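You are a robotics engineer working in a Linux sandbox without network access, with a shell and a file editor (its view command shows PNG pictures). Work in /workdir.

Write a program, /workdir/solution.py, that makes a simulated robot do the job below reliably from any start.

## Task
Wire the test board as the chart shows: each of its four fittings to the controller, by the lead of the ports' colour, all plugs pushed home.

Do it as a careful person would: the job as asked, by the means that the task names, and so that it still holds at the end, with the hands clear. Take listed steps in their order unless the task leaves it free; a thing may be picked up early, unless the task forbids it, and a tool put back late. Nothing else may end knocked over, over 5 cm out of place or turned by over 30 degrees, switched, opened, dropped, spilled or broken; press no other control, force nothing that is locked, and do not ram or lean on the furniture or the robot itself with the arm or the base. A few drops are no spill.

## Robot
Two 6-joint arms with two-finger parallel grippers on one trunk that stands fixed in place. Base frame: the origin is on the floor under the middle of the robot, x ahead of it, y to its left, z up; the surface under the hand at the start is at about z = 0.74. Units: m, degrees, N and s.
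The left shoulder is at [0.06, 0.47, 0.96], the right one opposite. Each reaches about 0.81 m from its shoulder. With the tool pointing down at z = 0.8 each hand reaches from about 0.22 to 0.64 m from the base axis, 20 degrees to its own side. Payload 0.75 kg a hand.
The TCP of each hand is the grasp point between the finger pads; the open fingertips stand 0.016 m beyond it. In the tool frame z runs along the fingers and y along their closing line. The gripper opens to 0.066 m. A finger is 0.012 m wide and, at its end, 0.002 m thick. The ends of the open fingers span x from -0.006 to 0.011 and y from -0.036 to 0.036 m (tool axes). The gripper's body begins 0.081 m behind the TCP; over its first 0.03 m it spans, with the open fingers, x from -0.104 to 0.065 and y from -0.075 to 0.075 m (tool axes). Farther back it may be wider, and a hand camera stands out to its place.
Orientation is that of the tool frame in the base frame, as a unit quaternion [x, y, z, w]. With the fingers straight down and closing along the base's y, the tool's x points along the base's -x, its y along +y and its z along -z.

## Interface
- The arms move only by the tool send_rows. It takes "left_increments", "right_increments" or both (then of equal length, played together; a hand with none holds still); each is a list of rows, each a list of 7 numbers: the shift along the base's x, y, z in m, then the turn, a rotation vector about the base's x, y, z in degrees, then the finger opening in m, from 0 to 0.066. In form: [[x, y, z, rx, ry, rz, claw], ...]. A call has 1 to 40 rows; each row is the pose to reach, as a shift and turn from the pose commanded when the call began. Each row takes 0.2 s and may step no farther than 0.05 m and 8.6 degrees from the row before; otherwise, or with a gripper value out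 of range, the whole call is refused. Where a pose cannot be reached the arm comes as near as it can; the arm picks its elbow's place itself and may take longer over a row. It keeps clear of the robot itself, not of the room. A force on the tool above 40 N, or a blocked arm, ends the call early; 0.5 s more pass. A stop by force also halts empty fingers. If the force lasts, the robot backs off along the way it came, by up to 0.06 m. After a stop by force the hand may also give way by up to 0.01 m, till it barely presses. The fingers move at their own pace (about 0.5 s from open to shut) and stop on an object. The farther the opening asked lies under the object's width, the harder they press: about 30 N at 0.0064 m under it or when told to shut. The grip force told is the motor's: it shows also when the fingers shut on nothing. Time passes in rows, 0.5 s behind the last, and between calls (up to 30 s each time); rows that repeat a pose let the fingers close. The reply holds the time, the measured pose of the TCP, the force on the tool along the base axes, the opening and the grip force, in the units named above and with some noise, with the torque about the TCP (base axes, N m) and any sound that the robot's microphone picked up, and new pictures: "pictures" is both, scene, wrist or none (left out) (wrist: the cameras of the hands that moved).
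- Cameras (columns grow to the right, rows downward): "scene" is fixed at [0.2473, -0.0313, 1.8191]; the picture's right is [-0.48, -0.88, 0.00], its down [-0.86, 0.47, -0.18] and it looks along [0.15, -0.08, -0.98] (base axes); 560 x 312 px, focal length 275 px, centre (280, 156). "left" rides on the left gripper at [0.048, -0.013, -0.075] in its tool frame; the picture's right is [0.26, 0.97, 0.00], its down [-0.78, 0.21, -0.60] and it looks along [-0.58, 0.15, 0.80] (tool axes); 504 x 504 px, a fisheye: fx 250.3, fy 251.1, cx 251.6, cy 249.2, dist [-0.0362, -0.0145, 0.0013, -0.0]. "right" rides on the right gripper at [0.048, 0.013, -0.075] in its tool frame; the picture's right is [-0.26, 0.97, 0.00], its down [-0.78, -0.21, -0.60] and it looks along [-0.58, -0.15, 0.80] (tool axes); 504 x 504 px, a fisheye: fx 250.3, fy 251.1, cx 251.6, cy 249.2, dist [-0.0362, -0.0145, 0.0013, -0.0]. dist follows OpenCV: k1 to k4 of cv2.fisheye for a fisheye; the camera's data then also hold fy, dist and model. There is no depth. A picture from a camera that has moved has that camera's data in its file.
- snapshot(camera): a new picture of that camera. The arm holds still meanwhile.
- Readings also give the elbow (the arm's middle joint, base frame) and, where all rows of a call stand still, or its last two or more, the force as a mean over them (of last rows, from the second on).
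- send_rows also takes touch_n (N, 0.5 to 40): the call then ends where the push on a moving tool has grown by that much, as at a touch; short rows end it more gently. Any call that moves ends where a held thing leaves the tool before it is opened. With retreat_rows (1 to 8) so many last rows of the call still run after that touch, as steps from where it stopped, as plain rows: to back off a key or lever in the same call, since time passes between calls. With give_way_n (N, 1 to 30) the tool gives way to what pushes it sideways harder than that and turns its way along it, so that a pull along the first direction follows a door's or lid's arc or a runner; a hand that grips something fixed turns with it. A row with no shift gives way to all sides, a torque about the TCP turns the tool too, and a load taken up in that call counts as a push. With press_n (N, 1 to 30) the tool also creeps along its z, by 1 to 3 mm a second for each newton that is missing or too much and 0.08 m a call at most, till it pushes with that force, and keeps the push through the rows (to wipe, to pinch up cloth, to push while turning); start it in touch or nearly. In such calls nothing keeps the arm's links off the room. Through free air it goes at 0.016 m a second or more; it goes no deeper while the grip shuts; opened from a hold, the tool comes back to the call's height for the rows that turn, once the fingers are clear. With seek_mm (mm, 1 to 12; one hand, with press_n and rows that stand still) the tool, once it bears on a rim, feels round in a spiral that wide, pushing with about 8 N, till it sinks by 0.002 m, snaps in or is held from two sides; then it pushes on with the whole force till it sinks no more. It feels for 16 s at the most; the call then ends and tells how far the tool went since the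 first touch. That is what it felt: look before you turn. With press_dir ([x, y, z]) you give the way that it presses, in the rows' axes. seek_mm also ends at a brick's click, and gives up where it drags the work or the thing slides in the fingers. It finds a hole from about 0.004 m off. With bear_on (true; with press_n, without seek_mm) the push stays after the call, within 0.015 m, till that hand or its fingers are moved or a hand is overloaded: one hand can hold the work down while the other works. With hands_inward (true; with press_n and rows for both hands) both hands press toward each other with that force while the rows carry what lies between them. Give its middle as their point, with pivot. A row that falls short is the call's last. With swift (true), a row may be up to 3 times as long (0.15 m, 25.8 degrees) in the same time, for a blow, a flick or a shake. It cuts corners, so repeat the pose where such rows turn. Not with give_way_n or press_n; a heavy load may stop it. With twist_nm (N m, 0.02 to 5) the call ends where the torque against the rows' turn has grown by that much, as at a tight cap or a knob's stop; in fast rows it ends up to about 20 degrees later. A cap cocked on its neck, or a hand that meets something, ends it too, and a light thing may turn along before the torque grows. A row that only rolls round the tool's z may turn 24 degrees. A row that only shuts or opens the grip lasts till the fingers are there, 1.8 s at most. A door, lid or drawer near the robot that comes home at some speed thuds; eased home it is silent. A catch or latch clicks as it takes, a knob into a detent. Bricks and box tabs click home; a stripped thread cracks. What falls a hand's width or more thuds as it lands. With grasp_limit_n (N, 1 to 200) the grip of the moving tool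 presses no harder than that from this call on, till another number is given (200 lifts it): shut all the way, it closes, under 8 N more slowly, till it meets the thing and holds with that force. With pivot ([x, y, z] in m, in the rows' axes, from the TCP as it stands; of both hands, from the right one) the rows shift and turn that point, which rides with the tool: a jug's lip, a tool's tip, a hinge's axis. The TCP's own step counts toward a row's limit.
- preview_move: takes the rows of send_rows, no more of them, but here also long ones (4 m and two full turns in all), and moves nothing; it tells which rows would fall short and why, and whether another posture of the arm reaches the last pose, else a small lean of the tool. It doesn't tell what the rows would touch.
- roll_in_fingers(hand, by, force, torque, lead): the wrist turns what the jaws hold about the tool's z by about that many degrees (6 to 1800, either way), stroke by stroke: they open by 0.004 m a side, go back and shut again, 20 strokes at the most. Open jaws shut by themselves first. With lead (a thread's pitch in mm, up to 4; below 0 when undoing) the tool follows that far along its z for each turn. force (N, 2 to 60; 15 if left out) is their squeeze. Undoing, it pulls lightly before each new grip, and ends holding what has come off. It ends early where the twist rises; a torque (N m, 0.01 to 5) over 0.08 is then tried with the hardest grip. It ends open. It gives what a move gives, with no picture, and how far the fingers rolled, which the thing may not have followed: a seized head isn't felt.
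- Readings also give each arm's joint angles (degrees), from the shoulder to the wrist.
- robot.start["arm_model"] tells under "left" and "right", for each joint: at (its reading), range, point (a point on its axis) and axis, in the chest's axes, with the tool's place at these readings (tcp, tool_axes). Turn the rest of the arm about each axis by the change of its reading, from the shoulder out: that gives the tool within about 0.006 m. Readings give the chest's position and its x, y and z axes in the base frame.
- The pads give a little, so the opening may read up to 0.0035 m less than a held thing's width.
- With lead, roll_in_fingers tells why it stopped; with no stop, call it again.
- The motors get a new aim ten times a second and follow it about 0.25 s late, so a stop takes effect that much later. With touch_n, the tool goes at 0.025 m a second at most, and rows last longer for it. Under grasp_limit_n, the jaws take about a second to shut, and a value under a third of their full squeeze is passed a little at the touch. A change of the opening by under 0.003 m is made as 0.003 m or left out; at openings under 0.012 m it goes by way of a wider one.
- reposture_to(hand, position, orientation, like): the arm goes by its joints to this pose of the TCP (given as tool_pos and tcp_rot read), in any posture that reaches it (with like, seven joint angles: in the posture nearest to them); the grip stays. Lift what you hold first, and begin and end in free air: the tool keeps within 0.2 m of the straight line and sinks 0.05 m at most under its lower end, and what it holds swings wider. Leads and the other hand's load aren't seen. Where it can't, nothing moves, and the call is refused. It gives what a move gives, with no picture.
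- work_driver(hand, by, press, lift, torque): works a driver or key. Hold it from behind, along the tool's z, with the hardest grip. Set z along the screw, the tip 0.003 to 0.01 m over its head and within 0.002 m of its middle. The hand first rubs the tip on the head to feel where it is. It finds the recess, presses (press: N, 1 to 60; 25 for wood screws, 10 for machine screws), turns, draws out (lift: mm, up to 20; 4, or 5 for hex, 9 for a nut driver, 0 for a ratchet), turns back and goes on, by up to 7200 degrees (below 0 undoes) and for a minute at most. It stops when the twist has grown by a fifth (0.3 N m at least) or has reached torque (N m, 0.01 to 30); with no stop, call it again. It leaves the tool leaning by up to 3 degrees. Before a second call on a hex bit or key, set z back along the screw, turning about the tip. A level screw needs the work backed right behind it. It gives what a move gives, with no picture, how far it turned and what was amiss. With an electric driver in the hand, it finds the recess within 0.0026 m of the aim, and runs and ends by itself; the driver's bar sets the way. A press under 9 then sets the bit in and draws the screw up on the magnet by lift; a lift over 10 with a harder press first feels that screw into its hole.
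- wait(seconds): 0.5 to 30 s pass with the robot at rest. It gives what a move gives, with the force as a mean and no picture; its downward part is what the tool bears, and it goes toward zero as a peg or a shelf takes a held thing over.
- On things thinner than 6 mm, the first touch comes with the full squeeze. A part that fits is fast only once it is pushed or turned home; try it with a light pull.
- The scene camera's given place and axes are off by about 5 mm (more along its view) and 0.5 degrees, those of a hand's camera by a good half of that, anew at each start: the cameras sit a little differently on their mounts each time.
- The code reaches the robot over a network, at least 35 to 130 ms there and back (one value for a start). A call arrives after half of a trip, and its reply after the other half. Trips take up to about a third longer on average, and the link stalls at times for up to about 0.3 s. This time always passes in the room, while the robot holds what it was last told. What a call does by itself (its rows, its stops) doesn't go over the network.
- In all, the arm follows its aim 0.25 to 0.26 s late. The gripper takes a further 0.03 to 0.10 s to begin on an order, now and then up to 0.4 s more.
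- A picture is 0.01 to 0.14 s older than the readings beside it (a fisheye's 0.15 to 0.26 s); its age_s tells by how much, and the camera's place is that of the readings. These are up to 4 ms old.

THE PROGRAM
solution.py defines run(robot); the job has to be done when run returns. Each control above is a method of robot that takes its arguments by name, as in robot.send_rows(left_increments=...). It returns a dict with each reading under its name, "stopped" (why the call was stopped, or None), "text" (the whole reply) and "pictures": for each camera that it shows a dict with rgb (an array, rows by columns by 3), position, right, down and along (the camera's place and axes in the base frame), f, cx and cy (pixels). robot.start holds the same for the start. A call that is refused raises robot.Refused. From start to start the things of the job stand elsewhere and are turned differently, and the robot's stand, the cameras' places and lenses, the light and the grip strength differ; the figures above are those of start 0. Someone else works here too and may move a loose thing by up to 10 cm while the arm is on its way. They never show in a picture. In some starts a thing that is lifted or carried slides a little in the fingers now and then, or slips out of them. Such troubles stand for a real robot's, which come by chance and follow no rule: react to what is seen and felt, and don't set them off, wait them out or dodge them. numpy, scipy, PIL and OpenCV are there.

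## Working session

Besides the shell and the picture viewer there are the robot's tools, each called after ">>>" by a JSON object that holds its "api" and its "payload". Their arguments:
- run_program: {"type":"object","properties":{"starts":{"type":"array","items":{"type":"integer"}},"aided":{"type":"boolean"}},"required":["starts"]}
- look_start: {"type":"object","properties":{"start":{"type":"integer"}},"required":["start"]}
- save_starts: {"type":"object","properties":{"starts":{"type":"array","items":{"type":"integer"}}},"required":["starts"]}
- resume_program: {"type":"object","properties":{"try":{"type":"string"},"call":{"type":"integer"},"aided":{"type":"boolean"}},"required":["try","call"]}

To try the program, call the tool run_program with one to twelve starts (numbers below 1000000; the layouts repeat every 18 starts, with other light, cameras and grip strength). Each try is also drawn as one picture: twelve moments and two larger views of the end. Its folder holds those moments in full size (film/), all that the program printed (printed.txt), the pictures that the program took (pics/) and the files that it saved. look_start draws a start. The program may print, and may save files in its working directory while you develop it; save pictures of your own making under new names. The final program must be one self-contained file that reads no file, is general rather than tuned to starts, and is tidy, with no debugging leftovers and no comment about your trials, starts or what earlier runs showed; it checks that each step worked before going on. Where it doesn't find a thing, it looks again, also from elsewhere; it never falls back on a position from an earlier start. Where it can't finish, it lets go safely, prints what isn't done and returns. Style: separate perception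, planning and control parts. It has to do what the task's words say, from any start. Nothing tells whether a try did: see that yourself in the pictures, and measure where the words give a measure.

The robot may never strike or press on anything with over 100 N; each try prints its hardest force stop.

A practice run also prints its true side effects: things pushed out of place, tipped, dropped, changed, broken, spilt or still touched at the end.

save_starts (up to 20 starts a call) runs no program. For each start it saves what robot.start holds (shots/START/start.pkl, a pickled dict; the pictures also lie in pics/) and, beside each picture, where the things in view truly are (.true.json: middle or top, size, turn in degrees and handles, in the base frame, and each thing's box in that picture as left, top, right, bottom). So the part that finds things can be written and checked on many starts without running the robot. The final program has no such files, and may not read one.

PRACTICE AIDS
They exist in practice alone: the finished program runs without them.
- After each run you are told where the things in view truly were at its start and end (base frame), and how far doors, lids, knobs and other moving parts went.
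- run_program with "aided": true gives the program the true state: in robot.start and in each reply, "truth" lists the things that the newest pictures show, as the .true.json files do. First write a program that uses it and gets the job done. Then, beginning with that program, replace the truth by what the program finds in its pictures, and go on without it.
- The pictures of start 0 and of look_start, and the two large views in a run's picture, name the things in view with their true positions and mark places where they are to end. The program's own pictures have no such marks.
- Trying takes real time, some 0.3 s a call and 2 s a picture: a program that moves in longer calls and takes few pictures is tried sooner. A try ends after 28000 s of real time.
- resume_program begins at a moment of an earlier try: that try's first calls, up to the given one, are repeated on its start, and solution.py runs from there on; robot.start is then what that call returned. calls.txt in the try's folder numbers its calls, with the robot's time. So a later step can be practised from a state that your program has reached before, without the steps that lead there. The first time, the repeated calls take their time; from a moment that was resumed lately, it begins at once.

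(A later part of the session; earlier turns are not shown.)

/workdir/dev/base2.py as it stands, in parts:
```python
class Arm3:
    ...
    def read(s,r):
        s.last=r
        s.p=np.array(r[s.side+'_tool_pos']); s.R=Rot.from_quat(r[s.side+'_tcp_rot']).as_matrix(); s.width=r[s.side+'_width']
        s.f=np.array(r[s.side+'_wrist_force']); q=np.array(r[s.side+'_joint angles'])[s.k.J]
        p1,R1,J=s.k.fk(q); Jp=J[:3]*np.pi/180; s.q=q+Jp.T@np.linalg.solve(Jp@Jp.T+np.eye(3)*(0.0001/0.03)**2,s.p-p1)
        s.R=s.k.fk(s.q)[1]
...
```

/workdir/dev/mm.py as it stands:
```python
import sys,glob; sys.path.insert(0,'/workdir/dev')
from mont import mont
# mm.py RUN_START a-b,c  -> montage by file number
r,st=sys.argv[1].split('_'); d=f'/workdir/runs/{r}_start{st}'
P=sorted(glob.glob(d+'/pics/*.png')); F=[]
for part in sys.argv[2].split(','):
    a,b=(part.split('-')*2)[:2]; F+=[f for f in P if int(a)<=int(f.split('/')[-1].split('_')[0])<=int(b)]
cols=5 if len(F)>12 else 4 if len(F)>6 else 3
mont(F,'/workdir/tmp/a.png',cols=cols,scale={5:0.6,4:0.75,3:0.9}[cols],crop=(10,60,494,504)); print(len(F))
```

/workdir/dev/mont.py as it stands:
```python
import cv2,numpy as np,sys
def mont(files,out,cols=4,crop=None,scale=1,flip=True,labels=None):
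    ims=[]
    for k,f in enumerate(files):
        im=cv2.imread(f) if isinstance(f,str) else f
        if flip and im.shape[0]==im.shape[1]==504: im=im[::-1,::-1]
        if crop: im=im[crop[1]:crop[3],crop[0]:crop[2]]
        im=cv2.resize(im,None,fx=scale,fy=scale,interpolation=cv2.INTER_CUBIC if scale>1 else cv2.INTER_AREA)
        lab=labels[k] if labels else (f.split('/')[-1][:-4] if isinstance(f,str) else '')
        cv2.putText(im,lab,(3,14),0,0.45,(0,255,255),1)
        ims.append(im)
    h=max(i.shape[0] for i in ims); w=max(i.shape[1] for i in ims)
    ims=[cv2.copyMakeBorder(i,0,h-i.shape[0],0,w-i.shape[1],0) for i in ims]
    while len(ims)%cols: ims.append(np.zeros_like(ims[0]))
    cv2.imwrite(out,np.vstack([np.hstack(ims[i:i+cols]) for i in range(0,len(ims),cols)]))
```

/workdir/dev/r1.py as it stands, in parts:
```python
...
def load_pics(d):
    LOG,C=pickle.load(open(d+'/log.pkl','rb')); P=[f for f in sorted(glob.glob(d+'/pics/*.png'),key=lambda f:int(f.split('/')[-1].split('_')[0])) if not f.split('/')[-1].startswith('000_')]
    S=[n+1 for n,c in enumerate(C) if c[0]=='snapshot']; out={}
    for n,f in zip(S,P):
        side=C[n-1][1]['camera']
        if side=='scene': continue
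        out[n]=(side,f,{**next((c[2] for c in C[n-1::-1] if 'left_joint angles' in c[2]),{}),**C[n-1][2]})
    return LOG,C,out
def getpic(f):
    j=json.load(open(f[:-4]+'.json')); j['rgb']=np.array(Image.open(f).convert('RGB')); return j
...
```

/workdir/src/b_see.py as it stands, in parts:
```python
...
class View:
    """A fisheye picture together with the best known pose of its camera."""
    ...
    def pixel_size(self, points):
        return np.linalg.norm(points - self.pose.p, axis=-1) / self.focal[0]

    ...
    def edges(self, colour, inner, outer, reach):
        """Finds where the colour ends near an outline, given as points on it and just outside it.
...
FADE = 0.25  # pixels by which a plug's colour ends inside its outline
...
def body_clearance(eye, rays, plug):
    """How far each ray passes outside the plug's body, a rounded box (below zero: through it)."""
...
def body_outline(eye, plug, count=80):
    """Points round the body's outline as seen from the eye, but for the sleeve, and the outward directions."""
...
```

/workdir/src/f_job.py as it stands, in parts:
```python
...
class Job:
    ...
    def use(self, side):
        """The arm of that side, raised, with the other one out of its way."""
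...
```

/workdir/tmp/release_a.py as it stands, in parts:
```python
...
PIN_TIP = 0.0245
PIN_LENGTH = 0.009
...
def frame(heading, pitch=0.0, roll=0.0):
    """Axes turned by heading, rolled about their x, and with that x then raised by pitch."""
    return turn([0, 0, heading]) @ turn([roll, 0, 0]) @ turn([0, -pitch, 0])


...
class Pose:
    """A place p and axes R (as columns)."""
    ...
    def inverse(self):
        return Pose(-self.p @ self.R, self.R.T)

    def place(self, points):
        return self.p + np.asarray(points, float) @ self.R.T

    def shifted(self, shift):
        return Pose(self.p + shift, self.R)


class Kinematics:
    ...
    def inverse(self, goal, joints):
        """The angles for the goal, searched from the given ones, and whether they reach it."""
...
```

```bash
cd /workdir && grep -E "inhand|held" runs/046_start332/notes.txt | cut -c1-150 | head -70; cat dev/lib.py | head -60; head -40 dev/h7.py
```

```text
35 held [ 0.5 -0.8 13.5] [-2.3  2.4 -0.4] 0.0127 
37 inhand 0.8939 [ 0.3 -0.1 -0. ] [-0.  -0.  -0.1] true [0.383, -0.053, 0.806] yaw -5.0 tilt 89 est-true [-1.9  6.1  1. ]
60 held [-0.2  2.9 13.6] [0.4 0.8 0.9] 0.013 
62 inhand 0.697 [ 4.3  2.9 -3.4] [ 0. -7.  0.] true [0.355, 0.064, 0.809] yaw 35.0 tilt 90 est-true [-1.3  9.4 -2.6]
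81 held [ 4.6  1.4 12.8] [ 1.   2.4 -0. ] 0.0127 
83 inhand 0.7538 [0.4 1.5 0. ] [-0.  0.  0.] true [0.365, -0.011, 0.807] yaw -46.0 tilt 89 est-true [-1.7  4.8  0.6]
103 held [ 0.1  2.2 12.9] [-0.3  0.5  0.6] 0.013 
105 inhand 0.6462 [ 4.   2.4 -2. ] [ 0.  -6.8  0. ] true [0.398, 0.141, 0.813] yaw 13.0 tilt 91 est-true [ 1.5  8.  -2.5]
128 held [-0.6  0.4 11.7] [-1.5  1.5  0.3] 0.013 
130 inhand 0.9231 [ 0.8  1.6 -0.3] [-0. -0. -0.] true [0.396, -0.146, 0.811] yaw 2.0 tilt 90 est-true [-0.2  3.8  0.6]
133 inhand 0.8308 [ 0.3 -0.  -0. ] [-0. -0. -0.] true [0.437, -0.064, 0.777] yaw 0.0 tilt 92 est-true [0.7 3.3 1.2]
165 held [ 1.9 -2.  12.2] [0.3 1.1 0.3] 0.013 
167 inhand 0.9062 [-0.3  1.5  1.1] [ 0.  -0.1 -0.2] true [0.383, 0.012, 0.81] yaw 3.0 tilt 92 est-true [-0.6  3.5  1.5]
187 held [ 0.4 -1.7 11. ] [-0.6  1.1 -0.4] 0.0127 
189 inhand 1.0 [1.1 1.5 0.4] [-0.  -3.6 -0.1] true [0.406, -0.203, 0.817] yaw -30.0 tilt 92 est-true [ 0.7  1.9 -0.2]
193 inhand 0.9231 [ 0.5 -0.1 -0.3] [-0.  -0.  -0.1] true [0.438, -0.182, 0.778] yaw -1.0 tilt 89 est-true [1.2 3.9 0.4]
228 held [ 3.7  4.4 15.1] [1.  3.3 0.4] 0.0127 
230 inhand 0.7385 [ 1.9  0.4 -1. ] [0. 0. 0.] true [0.349, 0.035, 0.806] yaw -4.0 tilt 87 est-true [-0.8  4.8 -0.1]
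251 held [ 1.5  1.  12.6] [ 0.2  1.  -0. ] 0.0127 
253 inhand 0.7385 [ 4.9  1.9 -2.8] [ 0.  -4.8  0. ] true [0.372, 0.063, 0.812] yaw -7.0 tilt 90 est-true [ 4.5  5.2 -2.9]
257 inhand 0.6615 [-1.1 -0.3  0.5] [ 0. -0.  0.] true [0.434, -0.018, 0.782] yaw 0.0 tilt 86 est-true [ 2.3  5.  -1.8]
293 held [-0.2  1.2 12.8] [0.7 0.1 0.2] 0.0127 
295 inhand 0.7077 [ 5.3  2.2 -3.7] [ 0.  -6.8  0. ] true [0.417, 0.28, 0.815] yaw 39.0 tilt 90 est-true [ 1.2  9.2 -3.7]
298 inhand 0.7231 [0.2 0.1 0.1] [0. 0. 0.] true [0.434, 0.082, 0.781] yaw 0.0 tilt 82 est-true [ 3.1  6.4 -3.9]
319 inhand 0.7077 [-0.  0. -0.] [0. 0. 0.] true [0.432, 0.08, 0.78] yaw 0.0 tilt 83 est-true [ 3.9  6.8 -3.5]
341 inhand 0.7385 [-0.5 -0.1  0. ] [0. 0. 0.] true [0.434, 0.084, 0.782] yaw 0.0 tilt 82 est-true [ 3.3  6.1 -4.3]
383 held [-1.2  0.  13.5] [ 0.2  2.  -0.1] 0.0127 
385 inhand 0.6462 [ 5.3  2.2 -3.1] [ 0.  -6.3  0. ] true [0.333, -0.118, 0.81] yaw -54.0 tilt 89 est-true [ 4.2  1.  -2.8]
390 inhand 0.6462 [-0.7 -0.2  0.5] [ 0. -0.  0.] true [0.434, 0.032, 0.782] yaw -1.0 tilt 85 est-true [ 2.8  5.3 -3. ]
408 inhand 0.6308 [ 0.3  0.1 -0.2] [ 0. -0.  0.] true [0.435, 0.035, 0.777] yaw -1.0 tilt 85 est-true [ 3.1  5.5 -2.8]
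430 inhand 0.6769 [-0.3 -0.1  0.1] [ 0. -0.  0.] true [0.434, 0.035, 0.779] yaw 0.0 tilt 84 est-true [ 2.7  5.8 -3.2]
471 held [ 3.6 -0.1 13.6] [0.6 5.8 0.7] 0.0127 
473 inhand 0.7385 [ 2.5  1.1 -1.5] [-0.  -4.1  0. ] true [0.397, 0.037, 0.811] yaw 2.0 tilt 86 est-true [-0.7  4.8 -0.6]
477 inhand 0.75 [-0.4 -0.1  0.3] [-0.  0.  0.] true [0.436, 0.034, 0.779] yaw 0.0 tilt 88 est-true [-0.7  4.4  0.2]
509 held [-0.7  1.  11.3] [ 0.9  0.9 -0.4] 0.0127 
511 inhand 0.7576 [ 5.3  2.3 -4.1] [ 0.  -5.6 -0. ] true [0.39, 0.245, 0.814] yaw 5.0 tilt 90 est-true [ 1.5  6.  -3.8]
515 inhand 0.7879 [-0.1 -0.   0.2] [ 0. -0.  0.] true [0.436, 0.083, 0.783] yaw 1.0 tilt 85 est-true [ 1.4  6.2 -3.3]
535 inhand 0.7273 [-0.1  0.  -0.1] [ 0. -0. -0.] true [0.434, 0.084, 0.78] yaw 0.0 tilt 84 est-true [ 1.6  6.  -3.4]
556 inhand 0.7121 [ 0.   0.1 -0.4] [ 0. -0. -0.] true [0.435, 0.085, 0.78] yaw 0.0 tilt 83 est-true [ 1.6  6.  -3.3]
619 held [-0.1  1.  10.9] [-3.   0.9 -0. ] 0.0127 
621 inhand 0.7692 [ 0.9  1.  -0.5] [-0.  -0.  -0.1] true [0.403, -0.142, 0.812] yaw -18.0 tilt 90 est-true [0.4 2.1 0.3]
624 inhand 0.8615 [-0.5  0.2  0.7] [-0. -0. -0.] true [0.438, -0.289, 0.78] yaw 1.0 tilt 91 est-true [-0.6  3.5  0.4]
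658 held [-1.  -0.1 14.5] [-8.7 -0.2  0.1] 0.013 
660 inhand 0.7121 [ 4.5  2.5 -3.4] [ 0.  -5.1  0. ] true [0.384, 0.308, 0.811] yaw 7.0 tilt 89 est-true [ 2.4  7.1 -3.7]
663 inhand 0.6364 [-0.1 -0.1  0.4] [ 0. -0.  0.] true [0.432, 0.199, 0.782] yaw 0.0 tilt 84 est-true [ 2.7  5.8 -4.2]
682 inhand 0.6667 [ 1.3  0.5 -1.6] [0. 0. 0.] true [0.434, 0.199, 0.784] yaw -1.0 tilt 83 est-true [ 3.7  6.4 -4.9]
703 inhand 0.697 [-0.2 -0.1  0.2] [0. 0. 0.] true [0.432, 0.199, 0.785] yaw 0.0 tilt 83 est-true [ 3.3  6.2 -5.6]
746 held [-0.7 -0.2 12.8] [0.2 0.5 0.4] 0.013 
748 inhand 0.6818 [ 4.3  2.2 -2.8] [ 0.  -6.9  0. ] true [0.418, 0.252, 0.816] yaw 14.0 tilt 91 est-true [ 2.   7.2 -2.8]
751 inhand 0.6769 [0.2 0.1 0. ] [ 0. -0.  0.] true [0.435, 0.082, 0.781] yaw 1.0 tilt 84 est-true [ 2.4  6.4 -3.3]
770 inhand 0.7231 [ 0.8  0.4 -0.9] [ 0. -0.  0.] true [0.435, 0.085, 0.778] yaw 0.0 tilt 83 est-true [ 2.6  6.4 -3.8]
792 inhand 0.6923 [-0.2 -0.   0.1] [ 0. -0.  0.] true [0.434, 0.084, 0.78] yaw 0.0 tilt 82 est-true [ 2.4  6.3 -3.8]
830 held [-0.9  1.8 13.1] [-0.2 -0.2 -0.3] 0.0127 
832 inhand 0.6061 [ 3.9  2.2 -2.9] [-0.  -5.9  0. ] true [0.399, 0.289, 0.813] yaw 43.0 tilt 91 est-true [-0.2  8.  -2.8]
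835 inhand 0.6308 [ 0.8  0.2 -0.2] [ 0. -0.  0.] true [0.434, 0.198, 0.783] yaw 0.0 tilt 84 est-true [ 2.2  6.3 -4. ]
857 inhand 0.7077 [ 0.1  0.  -0.3] [ 0. -0.  0.] true [0.436, 0.199, 0.784] yaw 0.0 tilt 84 est-true [ 2.5  5.7 -4.3]
876 inhand 0.6308 [-0.3 -0.1  0.2] [ 0. -0.  0.] true [0.434, 0.197, 0.784] yaw 0.0 tilt 84 est-true [ 2.2  6.1 -3.6]
915 held [-1.5 -1.5 11.7] [ 1.   1.3 -0.1] 0.013 
917 inhand 0.697 [ 4.5  1.9 -3.6] [ 0.  -6.4  0. ] true [0.393, 0.212, 0.815] yaw 3.0 tilt 90 est-true [ 1.7  5.6 -3.2]
921 inhand 0.7273 [ 1.2  0.3 -0.6] [ 0. -0.  0.] true [0.435, 0.198, 0.784] yaw 0.0 tilt 84 est-true [ 2.6  5.8 -4.1]
942 inhand 0.6364 [-1.7 -0.4  1.1] [ 0. -0.  0.] true [0.433, 0.201, 0.782] yaw -1.0 tilt 84 est-true [ 0.7  5.  -3.2]
961 inhand 0.6818 [-0.4 -0.1  0.3] [ 0. -0.  0.] true [0.437, 0.198, 0.783] yaw 0.0 tilt 84 est-true [ 0.9  5.6 -2.1]
996 held [ 0.7  1.8 12.2] [-0.2  1.7 -0.4] 0.0127 
998 inhand 0.6462 [ 2.8  1.5 -2.3] [ 0.  -4.9  0. ] true [0.403, 0.077, 0.81] yaw -24.0 tilt 89 est-true [ 1.2  4.4 -0.7]
1001 inhand 0.5846 [ 0.8  0.3 -0.5] [ 0. -0.  0.] true [0.436, 0.085, 0.781] yaw -1.0 tilt 86 est-true [ 1.3  5.3 -1.9]
1035 held [-0.3  0.1 12.6] [-0.5 -0.3 -0.4] 0.0127 
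1037 inhand 0.6667 [ 4.9  2.4 -3.4] [ 0.  -6.3  0. ] true [0.419, 0.162, 0.813] yaw 28.0 tilt 90 est-true [ 1.3  8.1 -3.6]
1041 inhand 0.6667 [-0.8 -0.3  0.8] [-0. -0.  0.] true [0.433, 0.308, 0.782] yaw 0.0 tilt 84 est-true [ 2.   6.1 -2.9]
1063 inhand 0.697 [-0.6 -0.3  0.6] [-0. -0.  0.] true [0.436, 0.308, 0.783] yaw 0.0 tilt 84 est-true [ 0.6  5.2 -2.6]
1084 inhand 0.6667 [ 0.5  0.3 -0.7] [-0.  0.  0.] true [0.434, 0.308, 0.783] yaw 0.0 tilt 83 est-true [ 1.7  6.4 -3.4]
import os; os.environ["OMP_NUM_THREADS"]="1"; os.environ["OPENBLAS_NUM_THREADS"]="1"
import sys,glob,pickle,time
sys.path.insert(0,'/workdir/dev')
for _f in sorted(glob.glob('/workdir/src/[a-y]_*.py')): exec(compile(open(_f).read(),_f,'exec'))
from mont import mont
np.set_printoptions(precision=4, suppress=True, linewidth=200)
def picpose(p): return Pose(p['position'],orthonormal(np.array([p['right'],p['down'],p['along']]).T))
def draw(view,rings=(),plugs=(),heading=0,S=2):
    im=cv2.resize(view.rgb[...,::-1].astype(np.uint8),None,fx=S,fy=S,interpolation=cv2.INTER_CUBIC)
    def line(P,c,closed=True): cv2.polylines(im,[np.int32(((view.project(P)+0.5)*S-0.5)*16)],closed,c,1,cv2.LINE_AA,4)
    for c in rings: line(c+RING_RADIUS*CIRCLE@frame(heading).T,(255,255,255))
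    for p in plugs:
        line(body_outline(view.pose.p,p)[0],(255,255,255)); line(p.place([[0.015,0,0],[PIN_TIP,0,0]]),(255,0,255),False)
    return im[::-1,::-1].copy()
from r1 import *
# spread of the camera-offset estimate: first map vs last map; in-hand minus lying estimate
A=[];H=[]
for d in sorted(sum([glob.glob('runs/'+r+'*') for r in sys.argv[1:]],[])):
    LOG,C=pickle.load(open(d+'/log.pkl','rb')); M=[e for e in LOG if e['tag']=='map']
    for s in SIDES:
        a,b=M[0]['errors'][s][6:9]*1000,M[-1]['errors'][s][6:9]*1000
        h=[(Pose(*e['tool']).inverse()@Pose(*e['plug'])).p*1000 for e in LOG if e['tag']=='inhand' and e['side']==s and e['a'][0]>0.6]
        dv=[e['a'][1] for p,e in zip(LOG,LOG[1:]) if e['tag']=='inhand' and p['tag']=='held' and e['side']==s and e['a'][0]>0.6]
        pv=[e['a'][2][1] for p,e in zip(LOG,LOG[1:]) if e['tag']=='inhand' and p['tag']=='held' and e['side']==s and e['a'][0]>0.6]
        A.append(np.r_[a,b]); H.append(np.r_[np.median(h,0),np.median(dv,0),np.mean(np.abs(pv)>3)])
        if np.abs(H[-1][[1,3,4,5]]).max()>2.2 or H[-1][-1]>0.3: print(d[5:],s[0],A[-1].round(1),H[-1].round(1))
A=np.array(A);H=np.array(H);print(len(A),A.mean(0),A.std(0),(A[:,3:]-A[:,:3]).std(0));print(H.mean(0),H.std(0))
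```

```bash
cd /workdir && cat dev/r1.py | head -40; cat dev/h5.py | head -40; cat dev/mont.py
```

```text
from lib import *
import json
from PIL import Image
def load_pics(d):
    LOG,C=pickle.load(open(d+'/log.pkl','rb')); P=[f for f in sorted(glob.glob(d+'/pics/*.png'),key=lambda f:int(f.split('/')[-1].split('_')[0])) if not f.split('/')[-1].startswith('000_')]
    S=[n+1 for n,c in enumerate(C) if c[0]=='snapshot']; out={}
    for n,f in zip(S,P):
        side=C[n-1][1]['camera']
        if side=='scene': continue
        out[n]=(side,f,{**next((c[2] for c in C[n-1::-1] if 'left_joint angles' in c[2]),{}),**C[n-1][2]})
    return LOG,C,out
def getpic(f):
    j=json.load(open(f[:-4]+'.json')); j['rgb']=np.array(Image.open(f).convert('RGB')); return j
if __name__=='__main__':
    d='runs/'+sys.argv[1]; LOG,C,P=load_pics(d)
    print(os.listdir(d+'/pics')[5:10], open(P[min(P)][1][:-4]+'.json').read()[:600])
    for n in sorted(P)[:int(sys.argv[2])]:
        side,f,r=P[n]; pic=getpic(f); v=View(pic,picpose(pic))
        print(n,side,[(c[0],p.round(3).tolist()) for c,p in find_rings(v,0)])
def restore(d,e):
    """board, models, loose from a map note"""
    st=d.split('start')[-1]; f=d+'/start.pkl'
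    S=pickle.load(open(f if os.path.exists(f) else f'/workdir/shots/{int(st)}/start.pkl','rb')); models={s:ArmModel(S,s) for s in SIDES}; b=Board(models); b.heading=e['heading']
    for s in SIDES: models[s].error=e['errors'][s]
    for c,p,pl,fl in e['ports']:
        b.ports.append(Port(c,p)); b.ports[-1].plugged=pl; b.ports[-1].failures=fl
    return b,models,{c:[Pose(*x) for x in v] for c,v in e['loose'].items()}
def calview(P,n,models):
    side,f,r=P[n]; m=models[side]; return View(getpic(f),m.camera(np.array(r[side+'_joint angles'])[m.chain.used],m.error))
from r1 import *
ims=[]
for arg in sys.argv[1:]:
    run,ns=arg.split(':'); d='runs/%s_start%s'%tuple(run.split('_')); LOG,C,P=load_pics(d)
    for e in LOG:
        if e['tag']=='map': b,models,_=restore(d,e)
        if e['tag'] in('inhand','pick') and str(e['n']) in ns.split(','):
            v=View(getpic(P[e['n']][1]),Pose(*e['cam'])); prior=Pose(*e['prior']); plug=Pose(*e['plug']); tool=Pose(*e['tool'])
            print(e['n'],e['tag'],round(e['a'][0],2),'prior in tool',(tool.inverse()@prior).p*1000,'fit',(tool.inverse()@plug).p*1000,'err',models[e['side']].error*np.r_[[1]*6,[1000]*3,[1]*3])
            im=draw(v,plugs=[prior,plug],S=3); c=np.int32(3*(503-v.project(prior.p))); ims.append(im[c[1]-170:c[1]+230,c[0]-200:c[0]+200])
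while len(ims)%4: ims.append(ims[0]*0)
cv2.imwrite('tmp/a.png',np.vstack([np.hstack(ims[i:i+4]) for i in range(0,len(ims),4)]))
import cv2,numpy as np,sys
def mont(files,out,cols=4,crop=None,scale=1,flip=True,labels=None):
    ims=[]
    for k,f in enumerate(files):
        im=cv2.imread(f) if isinstance(f,str) else f
        if flip and im.shape[0]==im.shape[1]==504: im=im[::-1,::-1]
        if crop: im=im[crop[1]:crop[3],crop[0]:crop[2]]
        im=cv2.resize(im,None,fx=scale,fy=scale,interpolation=cv2.INTER_CUBIC if scale>1 else cv2.INTER_AREA)
        lab=labels[k] if labels else (f.split('/')[-1][:-4] if isinstance(f,str) else '')
        cv2.putText(im,lab,(3,14),0,0.45,(0,255,255),1)
        ims.append(im)
    h=max(i.shape[0] for i in ims); w=max(i.shape[1] for i in ims)
    ims=[cv2.copyMakeBorder(i,0,h-i.shape[0],0,w-i.shape[1],0) for i in ims]
    while len(ims)%cols: ims.append(np.zeros_like(ims[0]))
    cv2.imwrite(out,np.vstack([np.hstack(ims[i:i+cols]) for i in range(0,len(ims),cols)]))
```

```bash
cd /workdir && python3 dev/h5.py 046_332:292,295,298,62,130,133,253,473
```

```text
62 inhand 0.7 prior in tool [-0.1522  0.     13.5798] fit [-2.97    2.8655 18.3098] err [ 0.9979 -0.351   0.4654 -3.6735  0.5798  0.2379 -1.6963 -2.8577 -3.7418  0.0042 -0.0477 -0.0204]
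130 inhand 0.92 prior in tool [-0.6065  0.     11.6756] fit [-1.1959  1.6047 12.2594] err [ 0.1661 -0.1611  0.3548 -0.0941 -0.7141 -5.1973  2.4851  1.0357 -3.4594 -0.2023  0.0013 -0.0735]
133 inhand 0.83 prior in tool [-1.1959  1.6047 12.2594] fit [-1.4185  1.5794 12.3953] err [ 0.1661 -0.1611  0.3548 -0.0941 -0.7141 -5.1973  2.4851  1.0357 -3.4594 -0.2023  0.0013 -0.0735]
253 inhand 0.74 prior in tool [ 1.4597 -0.     12.6023] fit [-1.2676  1.9102 17.5247] err [ 1.0303  0.2002 -0.1095 -3.841   0.8038  0.2799 -3.3017 -1.3031 -3.9543 -0.2002 -0.0205  0.0172]
292 pick 1.0 prior in tool [-0.1949  1.1359 12.4756] fit [-0.205   1.1642 12.7724] err [ 1.0543  0.1996 -0.1243 -3.8781  0.8119  0.2775 -3.0574 -1.3842 -3.7256 -0.175  -0.0424 -0.0018]
295 inhand 0.71 prior in tool [-0.205   0.     12.7724] fit [-3.4738  2.2452 18.371 ] err [ 1.0543  0.1996 -0.1243 -3.8781  0.8119  0.2775 -3.0574 -1.3842 -3.7256 -0.175  -0.0424 -0.0018]
298 inhand 0.72 prior in tool [-3.4738  2.2452 18.371 ] fit [-3.7492  2.329  18.3102] err [ 1.0543  0.1996 -0.1243 -3.8781  0.8119  0.2775 -3.0574 -1.3842 -3.7256 -0.175  -0.0424 -0.0018]
473 inhand 0.74 prior in tool [ 3.6081  0.     13.6249] fit [ 2.2114  1.1409 16.1803] err [ 1.103   0.2584 -0.1912 -3.8597  0.8515  0.3535 -2.7777 -1.2786 -3.7564 -0.2007 -0.0309  0.0032]
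```

View /workdir/tmp/a.png

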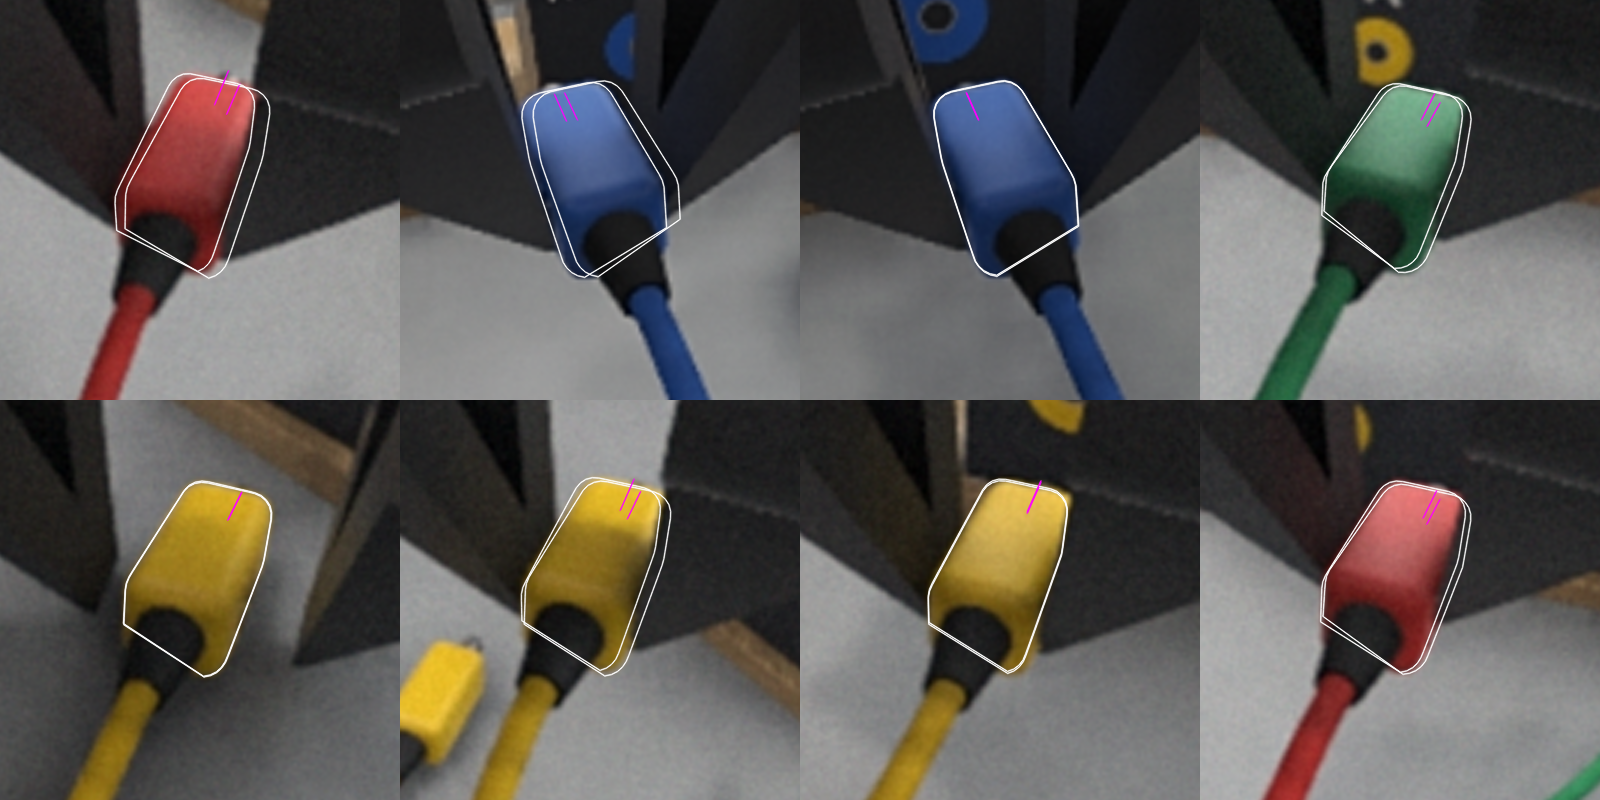

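```bash
cd /workdir && ls -d runs/*/log.pkl | sed 's/_start.*//' | sort | uniq -c | tail -25; python3 dev/h7.py 03 04 2>&1 | tail -30
```

```text
      1 runs/011
      4 runs/012
      1 runs/015
      4 runs/016
      4 runs/017
      7 runs/018
      4 runs/019
      6 runs/020
      4 runs/021
      8 runs/022
      4 runs/023
      6 runs/024
     12 runs/025
      6 runs/026
      8 runs/027
      1 runs/028
      1 runs/029
      1 runs/030
      5 runs/037
      6 runs/038
      6 runs/039
      1 runs/041
      1 runs/042
     10 runs/043
      3 runs/046
numpy/_core/fromnumeric.py:3860: RuntimeWarning: Mean of empty slice.
  return _methods._mean(a, axis=axis, dtype=dtype,
numpy/_core/_methods.py:144: RuntimeWarning: invalid value encountered in scalar divide
  ret = ret.dtype.type(ret / rcount)
Traceback (most recent call last):
  File "/workdir/dev/h7.py", line 12, in <module>
    if np.abs(H[-1][[1,3,4,5]]).max()>2.2 or H[-1][-1]>0.3: print(d[5:],s[0],A[-1].round(1),H[-1].round(1))
              ~~~~~^^^^^^^^^^^
IndexError: index 3 is out of bounds for axis 0 with size 3
```

```bash
cd /workdir && python3 dev/mm.py 045_332 628-665
```

```text
6
```

View /workdir/tmp/a.png

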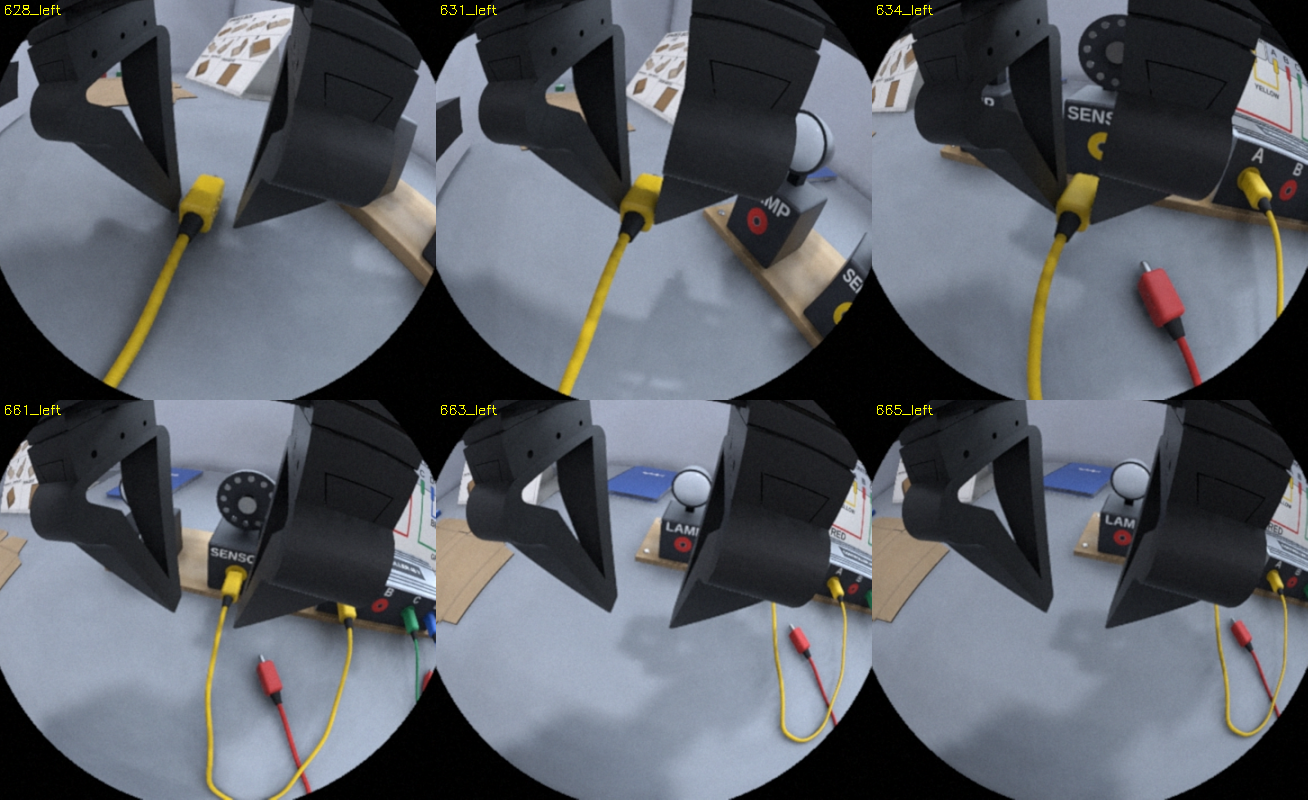

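```bash
cd /workdir && cat > dev/ih.py <<'EOF'
from r1 import *
# collects chains of in-hand pictures with truth into one pickle
out=[]
for d in sorted(sum([glob.glob('runs/'+r+'*') for r in sys.argv[1:]],[])):
    if not os.path.exists(d+'/log.pkl'): continue
    try: LOG,C,P=load_pics(d)
    except Exception as ex: print(d,ex); continue
    chain=None; last=None
    for k,e in enumerate(LOG):
        if e['tag']=='pick' and e.get('truth'): last=e
        if e['tag']=='held' and last is not None:
            chain=dict(run=d,pick=dict(plug=last['plug'],tool=last['tool'],truth=last['truth'],n=last['n'],file=P[last['n']][1],cam=last.get('cam')),width=e['a'][2],side=last['side'],colour=last['colour'],looks=[]); out.append(chain)
        if e['tag']=='inhand' and chain is not None and e.get('truth') and 'cam' in e and 'prior' in e and e['n'] in P:
            ring=LOG[k+1] if k+1<len(LOG) and LOG[k+1]['tag']=='ring' else None
            chain['looks'].append(dict(n=e['n'],file=P[e['n']][1],cam=e['cam'],tool=e['tool'],prior=e['prior'],plug=e['plug'],share=e['a'][0],truth=e['truth'],
                ring=None if ring is None else ring['hole']+ring['a'][1]/1000*(ring['a'][0]>0.4)))
        if e['tag']=='follow' and chain is not None and e.get('truth'): chain['seated']=e['truth']
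        if e['tag']=='PLAN': chain=None
out=[c for c in out if c['looks']]
pickle.dump(out,open('tmp/ih.pkl','wb')); print(len(out),sum(len(c['looks']) for c in out),len({c['run'] for c in out}))
print(out[-1]['looks'][0]['truth'][1])
EOF
python3 dev/ih.py 019 02 03 04; nproc
```

```text
943 1637 83
{'name': 'red plug', 'centre': [0.421, 0.137, 0.814], 'size': [0.014, 0.014, 0.05], 'yaw': -113.0, 'tilt': 91, 'foot_top_z': [0.807, 0.822]}
2
```

```bash
cd /workdir && cat > dev/ie.py <<'EOF'
from r1 import *
import multiprocessing as mp
CH=pickle.load(open('tmp/ih.pkl','rb'))
def nearest(T,colour,p):
    T=[t for t in T if t['name']==colour+' plug']
    return min(T,key=lambda t:np.linalg.norm(p-t['centre'])) if T else None
SE={}
for d in {c['run'] for c in CH}:
    C=pickle.load(open(d+'/log.pkl','rb'))[1]; T=next((c[2]['truth'] for c in C[::-1] if c[2].get('truth')),[])
    SE[d]=[t for t in T if t['name'].endswith('plug') and abs(t['centre'][2]-0.779)<0.003]
def evaluate(c,fn):
    held=Pose(*c['looks'][0]['tool']).inverse()@Pose(*c['looks'][0]['prior']); rows=[]
    if c['width']>0.015: return rows
    for k,l in enumerate(c['looks']):
        tool=Pose(*l['tool']); v=View(getpic(l['file']),Pose(*l['cam']))
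        plug,share=fn(v,c['colour'],tool@held); d=(held.inverse()@tool.inverse()@plug); held=tool.inverse()@plug
        t=nearest(l['truth'],c['colour'],plug.p)
        if t is None: continue
        pitch=np.degrees(np.arcsin(plug.R[2,0])); tp=90-t['tilt']
        e=[np.nan]*3
        if l['ring'] is not None:
            s=nearest(SE[c['run']],c['colour'],l['ring'])
            if s is not None and abs(s['centre'][1]-l['ring'][1])<0.02:
                hole=np.array([s['centre'][0]+PIN_TIP-PIN_LENGTH,round(s['centre'][1]/0.005)*0.005,0.779])
                e=1000*((plug.place([PIN_TIP,0,0])-l['ring'])-(Pose(t['centre'],frame(t['yaw']+90,tp)).place([PIN_TIP,0,0])-hole))
        rows.append((c['run'][5:],c['side'][0],c['colour'],l['n'],k,share,pitch-tp,*e,*(d.p*1000),tp))
    return rows
def _one(a): return evaluate(CH[a[0]],FN[a[1]])
FN={}
def run_all(name,fn,sel=lambda c:True):
    FN[name]=fn
    with mp.Pool(2) as p: R=sum(p.map(_one,[(i,name) for i,c in enumerate(CH) if sel(c)],chunksize=8),[])
    pickle.dump(R,open(f'tmp/ie_{name}.pkl','wb')); report(name,R); return R
def report(name,R,top=6):
    A=np.array([r[4:] for r in R],float); at=~np.isnan(A[:,3]); ok=A[:,1]>0.5
    q=lambda x:np.percentile(np.abs(x),[50,90,99,100]).round(1)
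    print(name,len(A),'low share',(~ok).sum(),'share',np.percentile(A[:,1],[1,10,50]).round(2))
    B=A[at&ok]; print('  pitch mean %.2f'%B[:,2].mean(),q(B[:,2]),' tip mean',B[:,3:6].mean(0).round(2),'x',q(B[:,3]),'y',q(B[:,4]),'z',q(B[:,5]))
    G={}
    for r in R:
        if not np.isnan(r[7]) and r[5]>0.5: G.setdefault(r[:2],[]).append(r[5:10])
    S=sorted(((np.abs(np.median(v,0)[1]),k,np.median(v,0).round(1),len(v)) for k,v in G.items()),reverse=True,key=lambda s:s[0])
    for s in S[:top]: print('    ',*s[1:])
if __name__=='__main__':
    t=time.time(); run_all('now',track_held); print(time.time()-t)
EOF
python3 dev/ie.py
```

```text
now 1635 low share 19 share [0.44 0.74 0.86]
  pitch mean 0.91 [ 1.2  5.7 19.5 44.5]  tip mean [1.06 0.28 0.73] x [ 1.   3.1 48.6 50.8] y [ 0.5  1.3 17.3 24.9] z [ 1.3  3.8 13.7 21.5]
     ('046_start332', 'l') [ 0.7 -6.   4.5  1.8 -6.4] 28
     ('026_start61', 'r') [ 0.9  3.9  0.9 -0.2  1.1] 2
     ('043_start446', 'l') [ 0.9  3.6 -1.4  0.4  3.1] 4
     ('042_start314', 'l') [ 0.8  3.4  6.5 16.4 -8.9] 8
     ('023_start10', 'r') [ 0.8  3.2 -0.1 -0.4  2.6] 5
     ('024_start6', 'l') [ 0.8  3.1 -1.8 -0.4  2.9] 3
213.66728448867798
```

```bash
cd /workdir && cat > dev/ir.py <<'EOF'
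from ie import *
# residual of the outline at the pose known from the table, by place on the outline
import matplotlib; matplotlib.use('Agg'); import matplotlib.pyplot as plt
def one(i):
    c=CH[i]; l=c['looks'][0]; tool=Pose(*l['tool']); prior=Pose(*l['prior'])
    t=nearest(l['truth'],c['colour'],prior.p)
    if t is None or c['width']>0.014 or abs(np.degrees(np.arcsin(prior.R[2,0]))-(90-t['tilt']))>1.2: return None
    v=View(getpic(l['file']),Pose(*l['cam'])); eye=prior.inverse().place(v.pose.p); sg=np.sign(eye[1])
    plug=prior
    for reach in (8,4,2,2):
        pts,out=body_outline(v.pose.p,plug); rays,clear=v.edges(c['colour'],pts,pts+0.0005*out,reach)
        far=(out@plug.R)[:,1]*sg<-0.8
        r=body_clearance(v.pose.p,rays,plug)
        if (far&clear).sum()<5: return None
        plug=plug.shifted(-sg*np.median(r[far&clear]+FADE*v.pixel_size(plug.p))*plug.R[:,1])
    pts,out=body_outline(v.pose.p,plug); rays,clear=v.edges(c['colour'],pts,pts+0.0005*out,5)
    r=body_clearance(v.pose.p,rays,plug)/v.pixel_size(plug.p); o=out@plug.R; loc=plug.inverse().place(pts)
    return dict(run=c['run'],side=c['side'],colour=c['colour'],eye=plug.inverse().place(v.pose.p)*[1,sg,1],ang=np.degrees(np.arctan2(loc[:,1]*sg,loc[:,0]*0.7+loc[:,2]*0.7)),r=r,clear=clear,oy=o[:,1]*sg,loc=loc*[1,sg,1],y=(tool.inverse()@plug).p[1])
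with mp.Pool(2) as p: R=[r for r in p.map(one,range(len(CH)),chunksize=8) if r]
pickle.dump(R,open('tmp/ir.pkl','wb')); print(len(R))
fig,ax=plt.subplots(2,2,figsize=(15,10))
ey=np.array([r['eye'][1] for r in R])*1000; print(np.percentile(ey,[0,5,25,50,75,95,100]))
for a,(lo,hi) in zip(ax.flat,[(0,11),(11,13),(13,15),(15,30)]):
    S=[r for r,y in zip(R,ey) if lo<=y<hi]
    A=np.concatenate([r['ang'][r['clear']] for r in S]); B=np.concatenate([r['r'][r['clear']] for r in S]); O=np.concatenate([r['oy'][r['clear']] for r in S])
    a.scatter(A,B,c=O,s=2,alpha=0.4,cmap='coolwarm'); a.set_ylim(-6,4); a.grid(); a.set_title(f'eye y {lo}-{hi} mm, n={len(S)}')
    bins=np.arange(-180,181,8); a.plot(bins+4,[np.median(B[(A>=b)&(A<b+8)]) if ((A>=b)&(A<b+8)).sum()>10 else np.nan for b in bins],'k')
plt.tight_layout(); plt.savefig('tmp/a.png',dpi=80)
EOF
python3 dev/ir.py
```

```text
Traceback (most recent call last):
  File "/workdir/dev/ir.py", line 3, in <module>
    import matplotlib; matplotlib.use('Agg'); import matplotlib.pyplot as plt
    ^^^^^^^^^^^^^^^^^
ModuleNotFoundError: No module named 'matplotlib'
```

View /workdir/tmp/a.png

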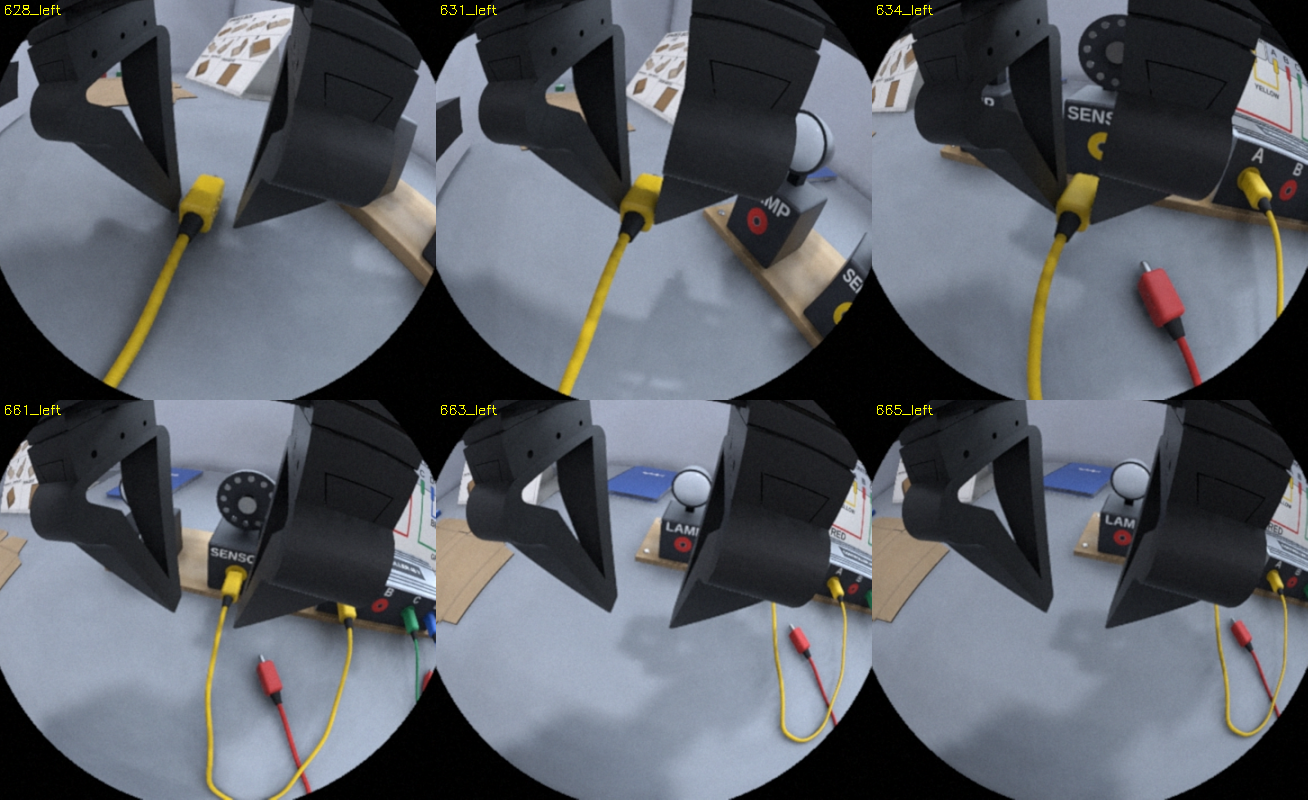

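```bash
cd /workdir && python3 - <<'EOF'
s=open('dev/ir.py').read()
s=s.replace("import matplotlib; matplotlib.use('Agg'); import matplotlib.pyplot as plt\n","")
s=s[:s.index("fig,ax=")]
open('dev/ir.py','w').write(s)
EOF
python3 dev/ir.py; cat > dev/ir2.py <<'EOF'
import pickle,numpy as np
np.set_printoptions(precision=1,suppress=True,linewidth=220)
R=pickle.load(open('tmp/ir.pkl','rb'))
ey=np.array([r['eye'][1] for r in R])*1000; print(np.percentile(ey,[0,5,25,50,75,95,100]), np.median([r['eye'] for r in R],0)*1000)
bins=np.arange(-180,180,15); print('ang  ',' '.join('%5d'%b for b in bins+7))
def row(S,key,f=np.median,k=1):
    A=np.concatenate([r['ang'][r['clear']] for r in S]); B=np.concatenate([key(r)[r['clear']] for r in S])
    return ' '.join('%5.1f'%(k*f(B[(A>=b)&(A<b+15)])) if ((A>=b)&(A<b+15)).sum()>8 else '     ' for b in bins)
for j,n in enumerate('xyz'): print(n+'    ',row(R,lambda r:r['loc'][:,j],k=1000))
print('oy   ',row(R,lambda r:r['oy']))
for lo,hi in [(0,11),(11,13),(13,15),(15,16.5),(16.5,30)]:
    S=[r for r,y in zip(R,ey) if lo<=y<hi]
    print('%2d %3d'%(lo,len(S)),row(S,lambda r:r['r'])[1:])
print('mad  ',row(R,lambda r:r['r'],lambda x:1.48*np.median(np.abs(x-np.median(x)))))
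for c in ('red','yellow','green','blue'): print(c[:5].ljust(5),row([r for r in R if r['colour']==c],lambda r:r['r']))
EOF
python3 dev/ir2.py
```

```text
528
[ 7.4  9.9 11.7 12.8 14.2 16.1 18. ] [-81.   12.8  57.9]
ang    -173  -158  -143  -128  -113   -98   -83   -68   -53   -38   -23    -8     7    22    37    52    67    82    97   112   127   142   157   172
x                  -6.7  -5.0  -3.2  -1.5  -0.1   1.1   2.5   4.1   6.1   7.0   7.4   7.6   6.2   4.2   2.6   1.3   0.1  -1.1  -2.6  -4.7  -7.0  -7.3
y                  -8.5  -9.0  -9.3  -8.7  -8.0  -7.4  -6.8  -6.0  -4.6  -1.5   1.6   5.0   7.3   7.5   7.5   7.4   7.2   7.1   6.9   6.6   5.5   3.4
z                  -7.3  -5.0  -2.4  -0.2   1.6   3.2   5.0   7.2   9.5  10.1   9.9   9.5   7.1   4.2   1.9   0.1  -1.5  -3.1  -5.1  -8.0 -11.0 -11.9
oy                 -1.0  -1.0  -1.0  -1.0  -0.9  -1.0  -1.0  -0.9  -0.7  -0.0  -0.0   0.3   1.0   1.0   1.0   1.0   1.0   1.0   1.0   1.0   0.7   0.2
 0  68             -0.4  -0.4  -0.5  -0.4  -0.2  -0.2  -0.2  -0.4   0.1   1.0   0.9   1.0   0.3  -0.6  -1.3  -1.4  -1.3  -1.0  -0.2  -0.1  -0.6      
11 219             -0.4  -0.5  -0.5  -0.4  -0.2  -0.2  -0.2  -0.3   0.0   0.9   0.7   0.9   0.0  -0.9  -1.7  -1.7  -1.7  -1.5  -0.4  -0.0  -0.6  -1.0
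13 178             -0.4  -0.5  -0.5  -0.3  -0.2  -0.2  -0.2  -0.3   0.0   1.0   0.9   1.0   0.0  -1.0  -1.6  -1.6  -1.7  -1.5  -0.6  -0.0  -0.5  -0.8
15  42             -0.5  -0.5  -0.5  -0.3  -0.2  -0.1  -0.1  -0.1   0.0   0.8   0.9   0.9  -0.0  -1.1  -1.8  -2.2  -1.8  -1.6  -1.0   0.0  -0.4  -0.9
16  21             -0.5  -0.4  -0.5  -0.2  -0.2  -0.1  -0.2  -0.5  -0.1   0.7   0.7   0.6  -2.1  -2.8  -3.5  -3.4  -3.0  -2.6  -1.7  -0.0  -0.4  -0.6
mad                 0.3   0.4   0.4   0.3   0.2   0.2   0.4   0.5   0.9   1.0   1.0   0.9   0.8   0.7   0.8   0.9   0.9   1.0   0.8   0.6   0.6   0.6
red                -0.4  -0.4  -0.5  -0.4  -0.3  -0.2  -0.1  -0.3   0.0   1.0   0.9   1.0  -0.0  -1.1  -1.7  -1.8  -1.7  -1.4  -0.4  -0.0  -0.5  -0.9
yello              -0.3  -0.4  -0.4  -0.2  -0.2  -0.2  -0.2  -0.5  -0.1   0.5   0.5   0.7  -0.0  -0.8  -1.5  -1.5  -1.6  -1.6  -0.6   0.0  -0.6      
green              -0.4  -0.5  -0.5  -0.3  -0.2  -0.1  -0.2  -0.2   0.0   0.9   0.9   1.0   0.0  -1.0  -1.7  -1.7  -1.7  -1.5  -0.6  -0.0  -0.5  -0.8
blue               -0.4  -0.5  -0.5  -0.4  -0.2  -0.1  -0.2  -0.2   0.3   1.1   1.0   1.0   0.1  -0.8  -1.7  -1.8  -1.7  -1.5  -0.6  -0.1  -0.5  -0.8
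```

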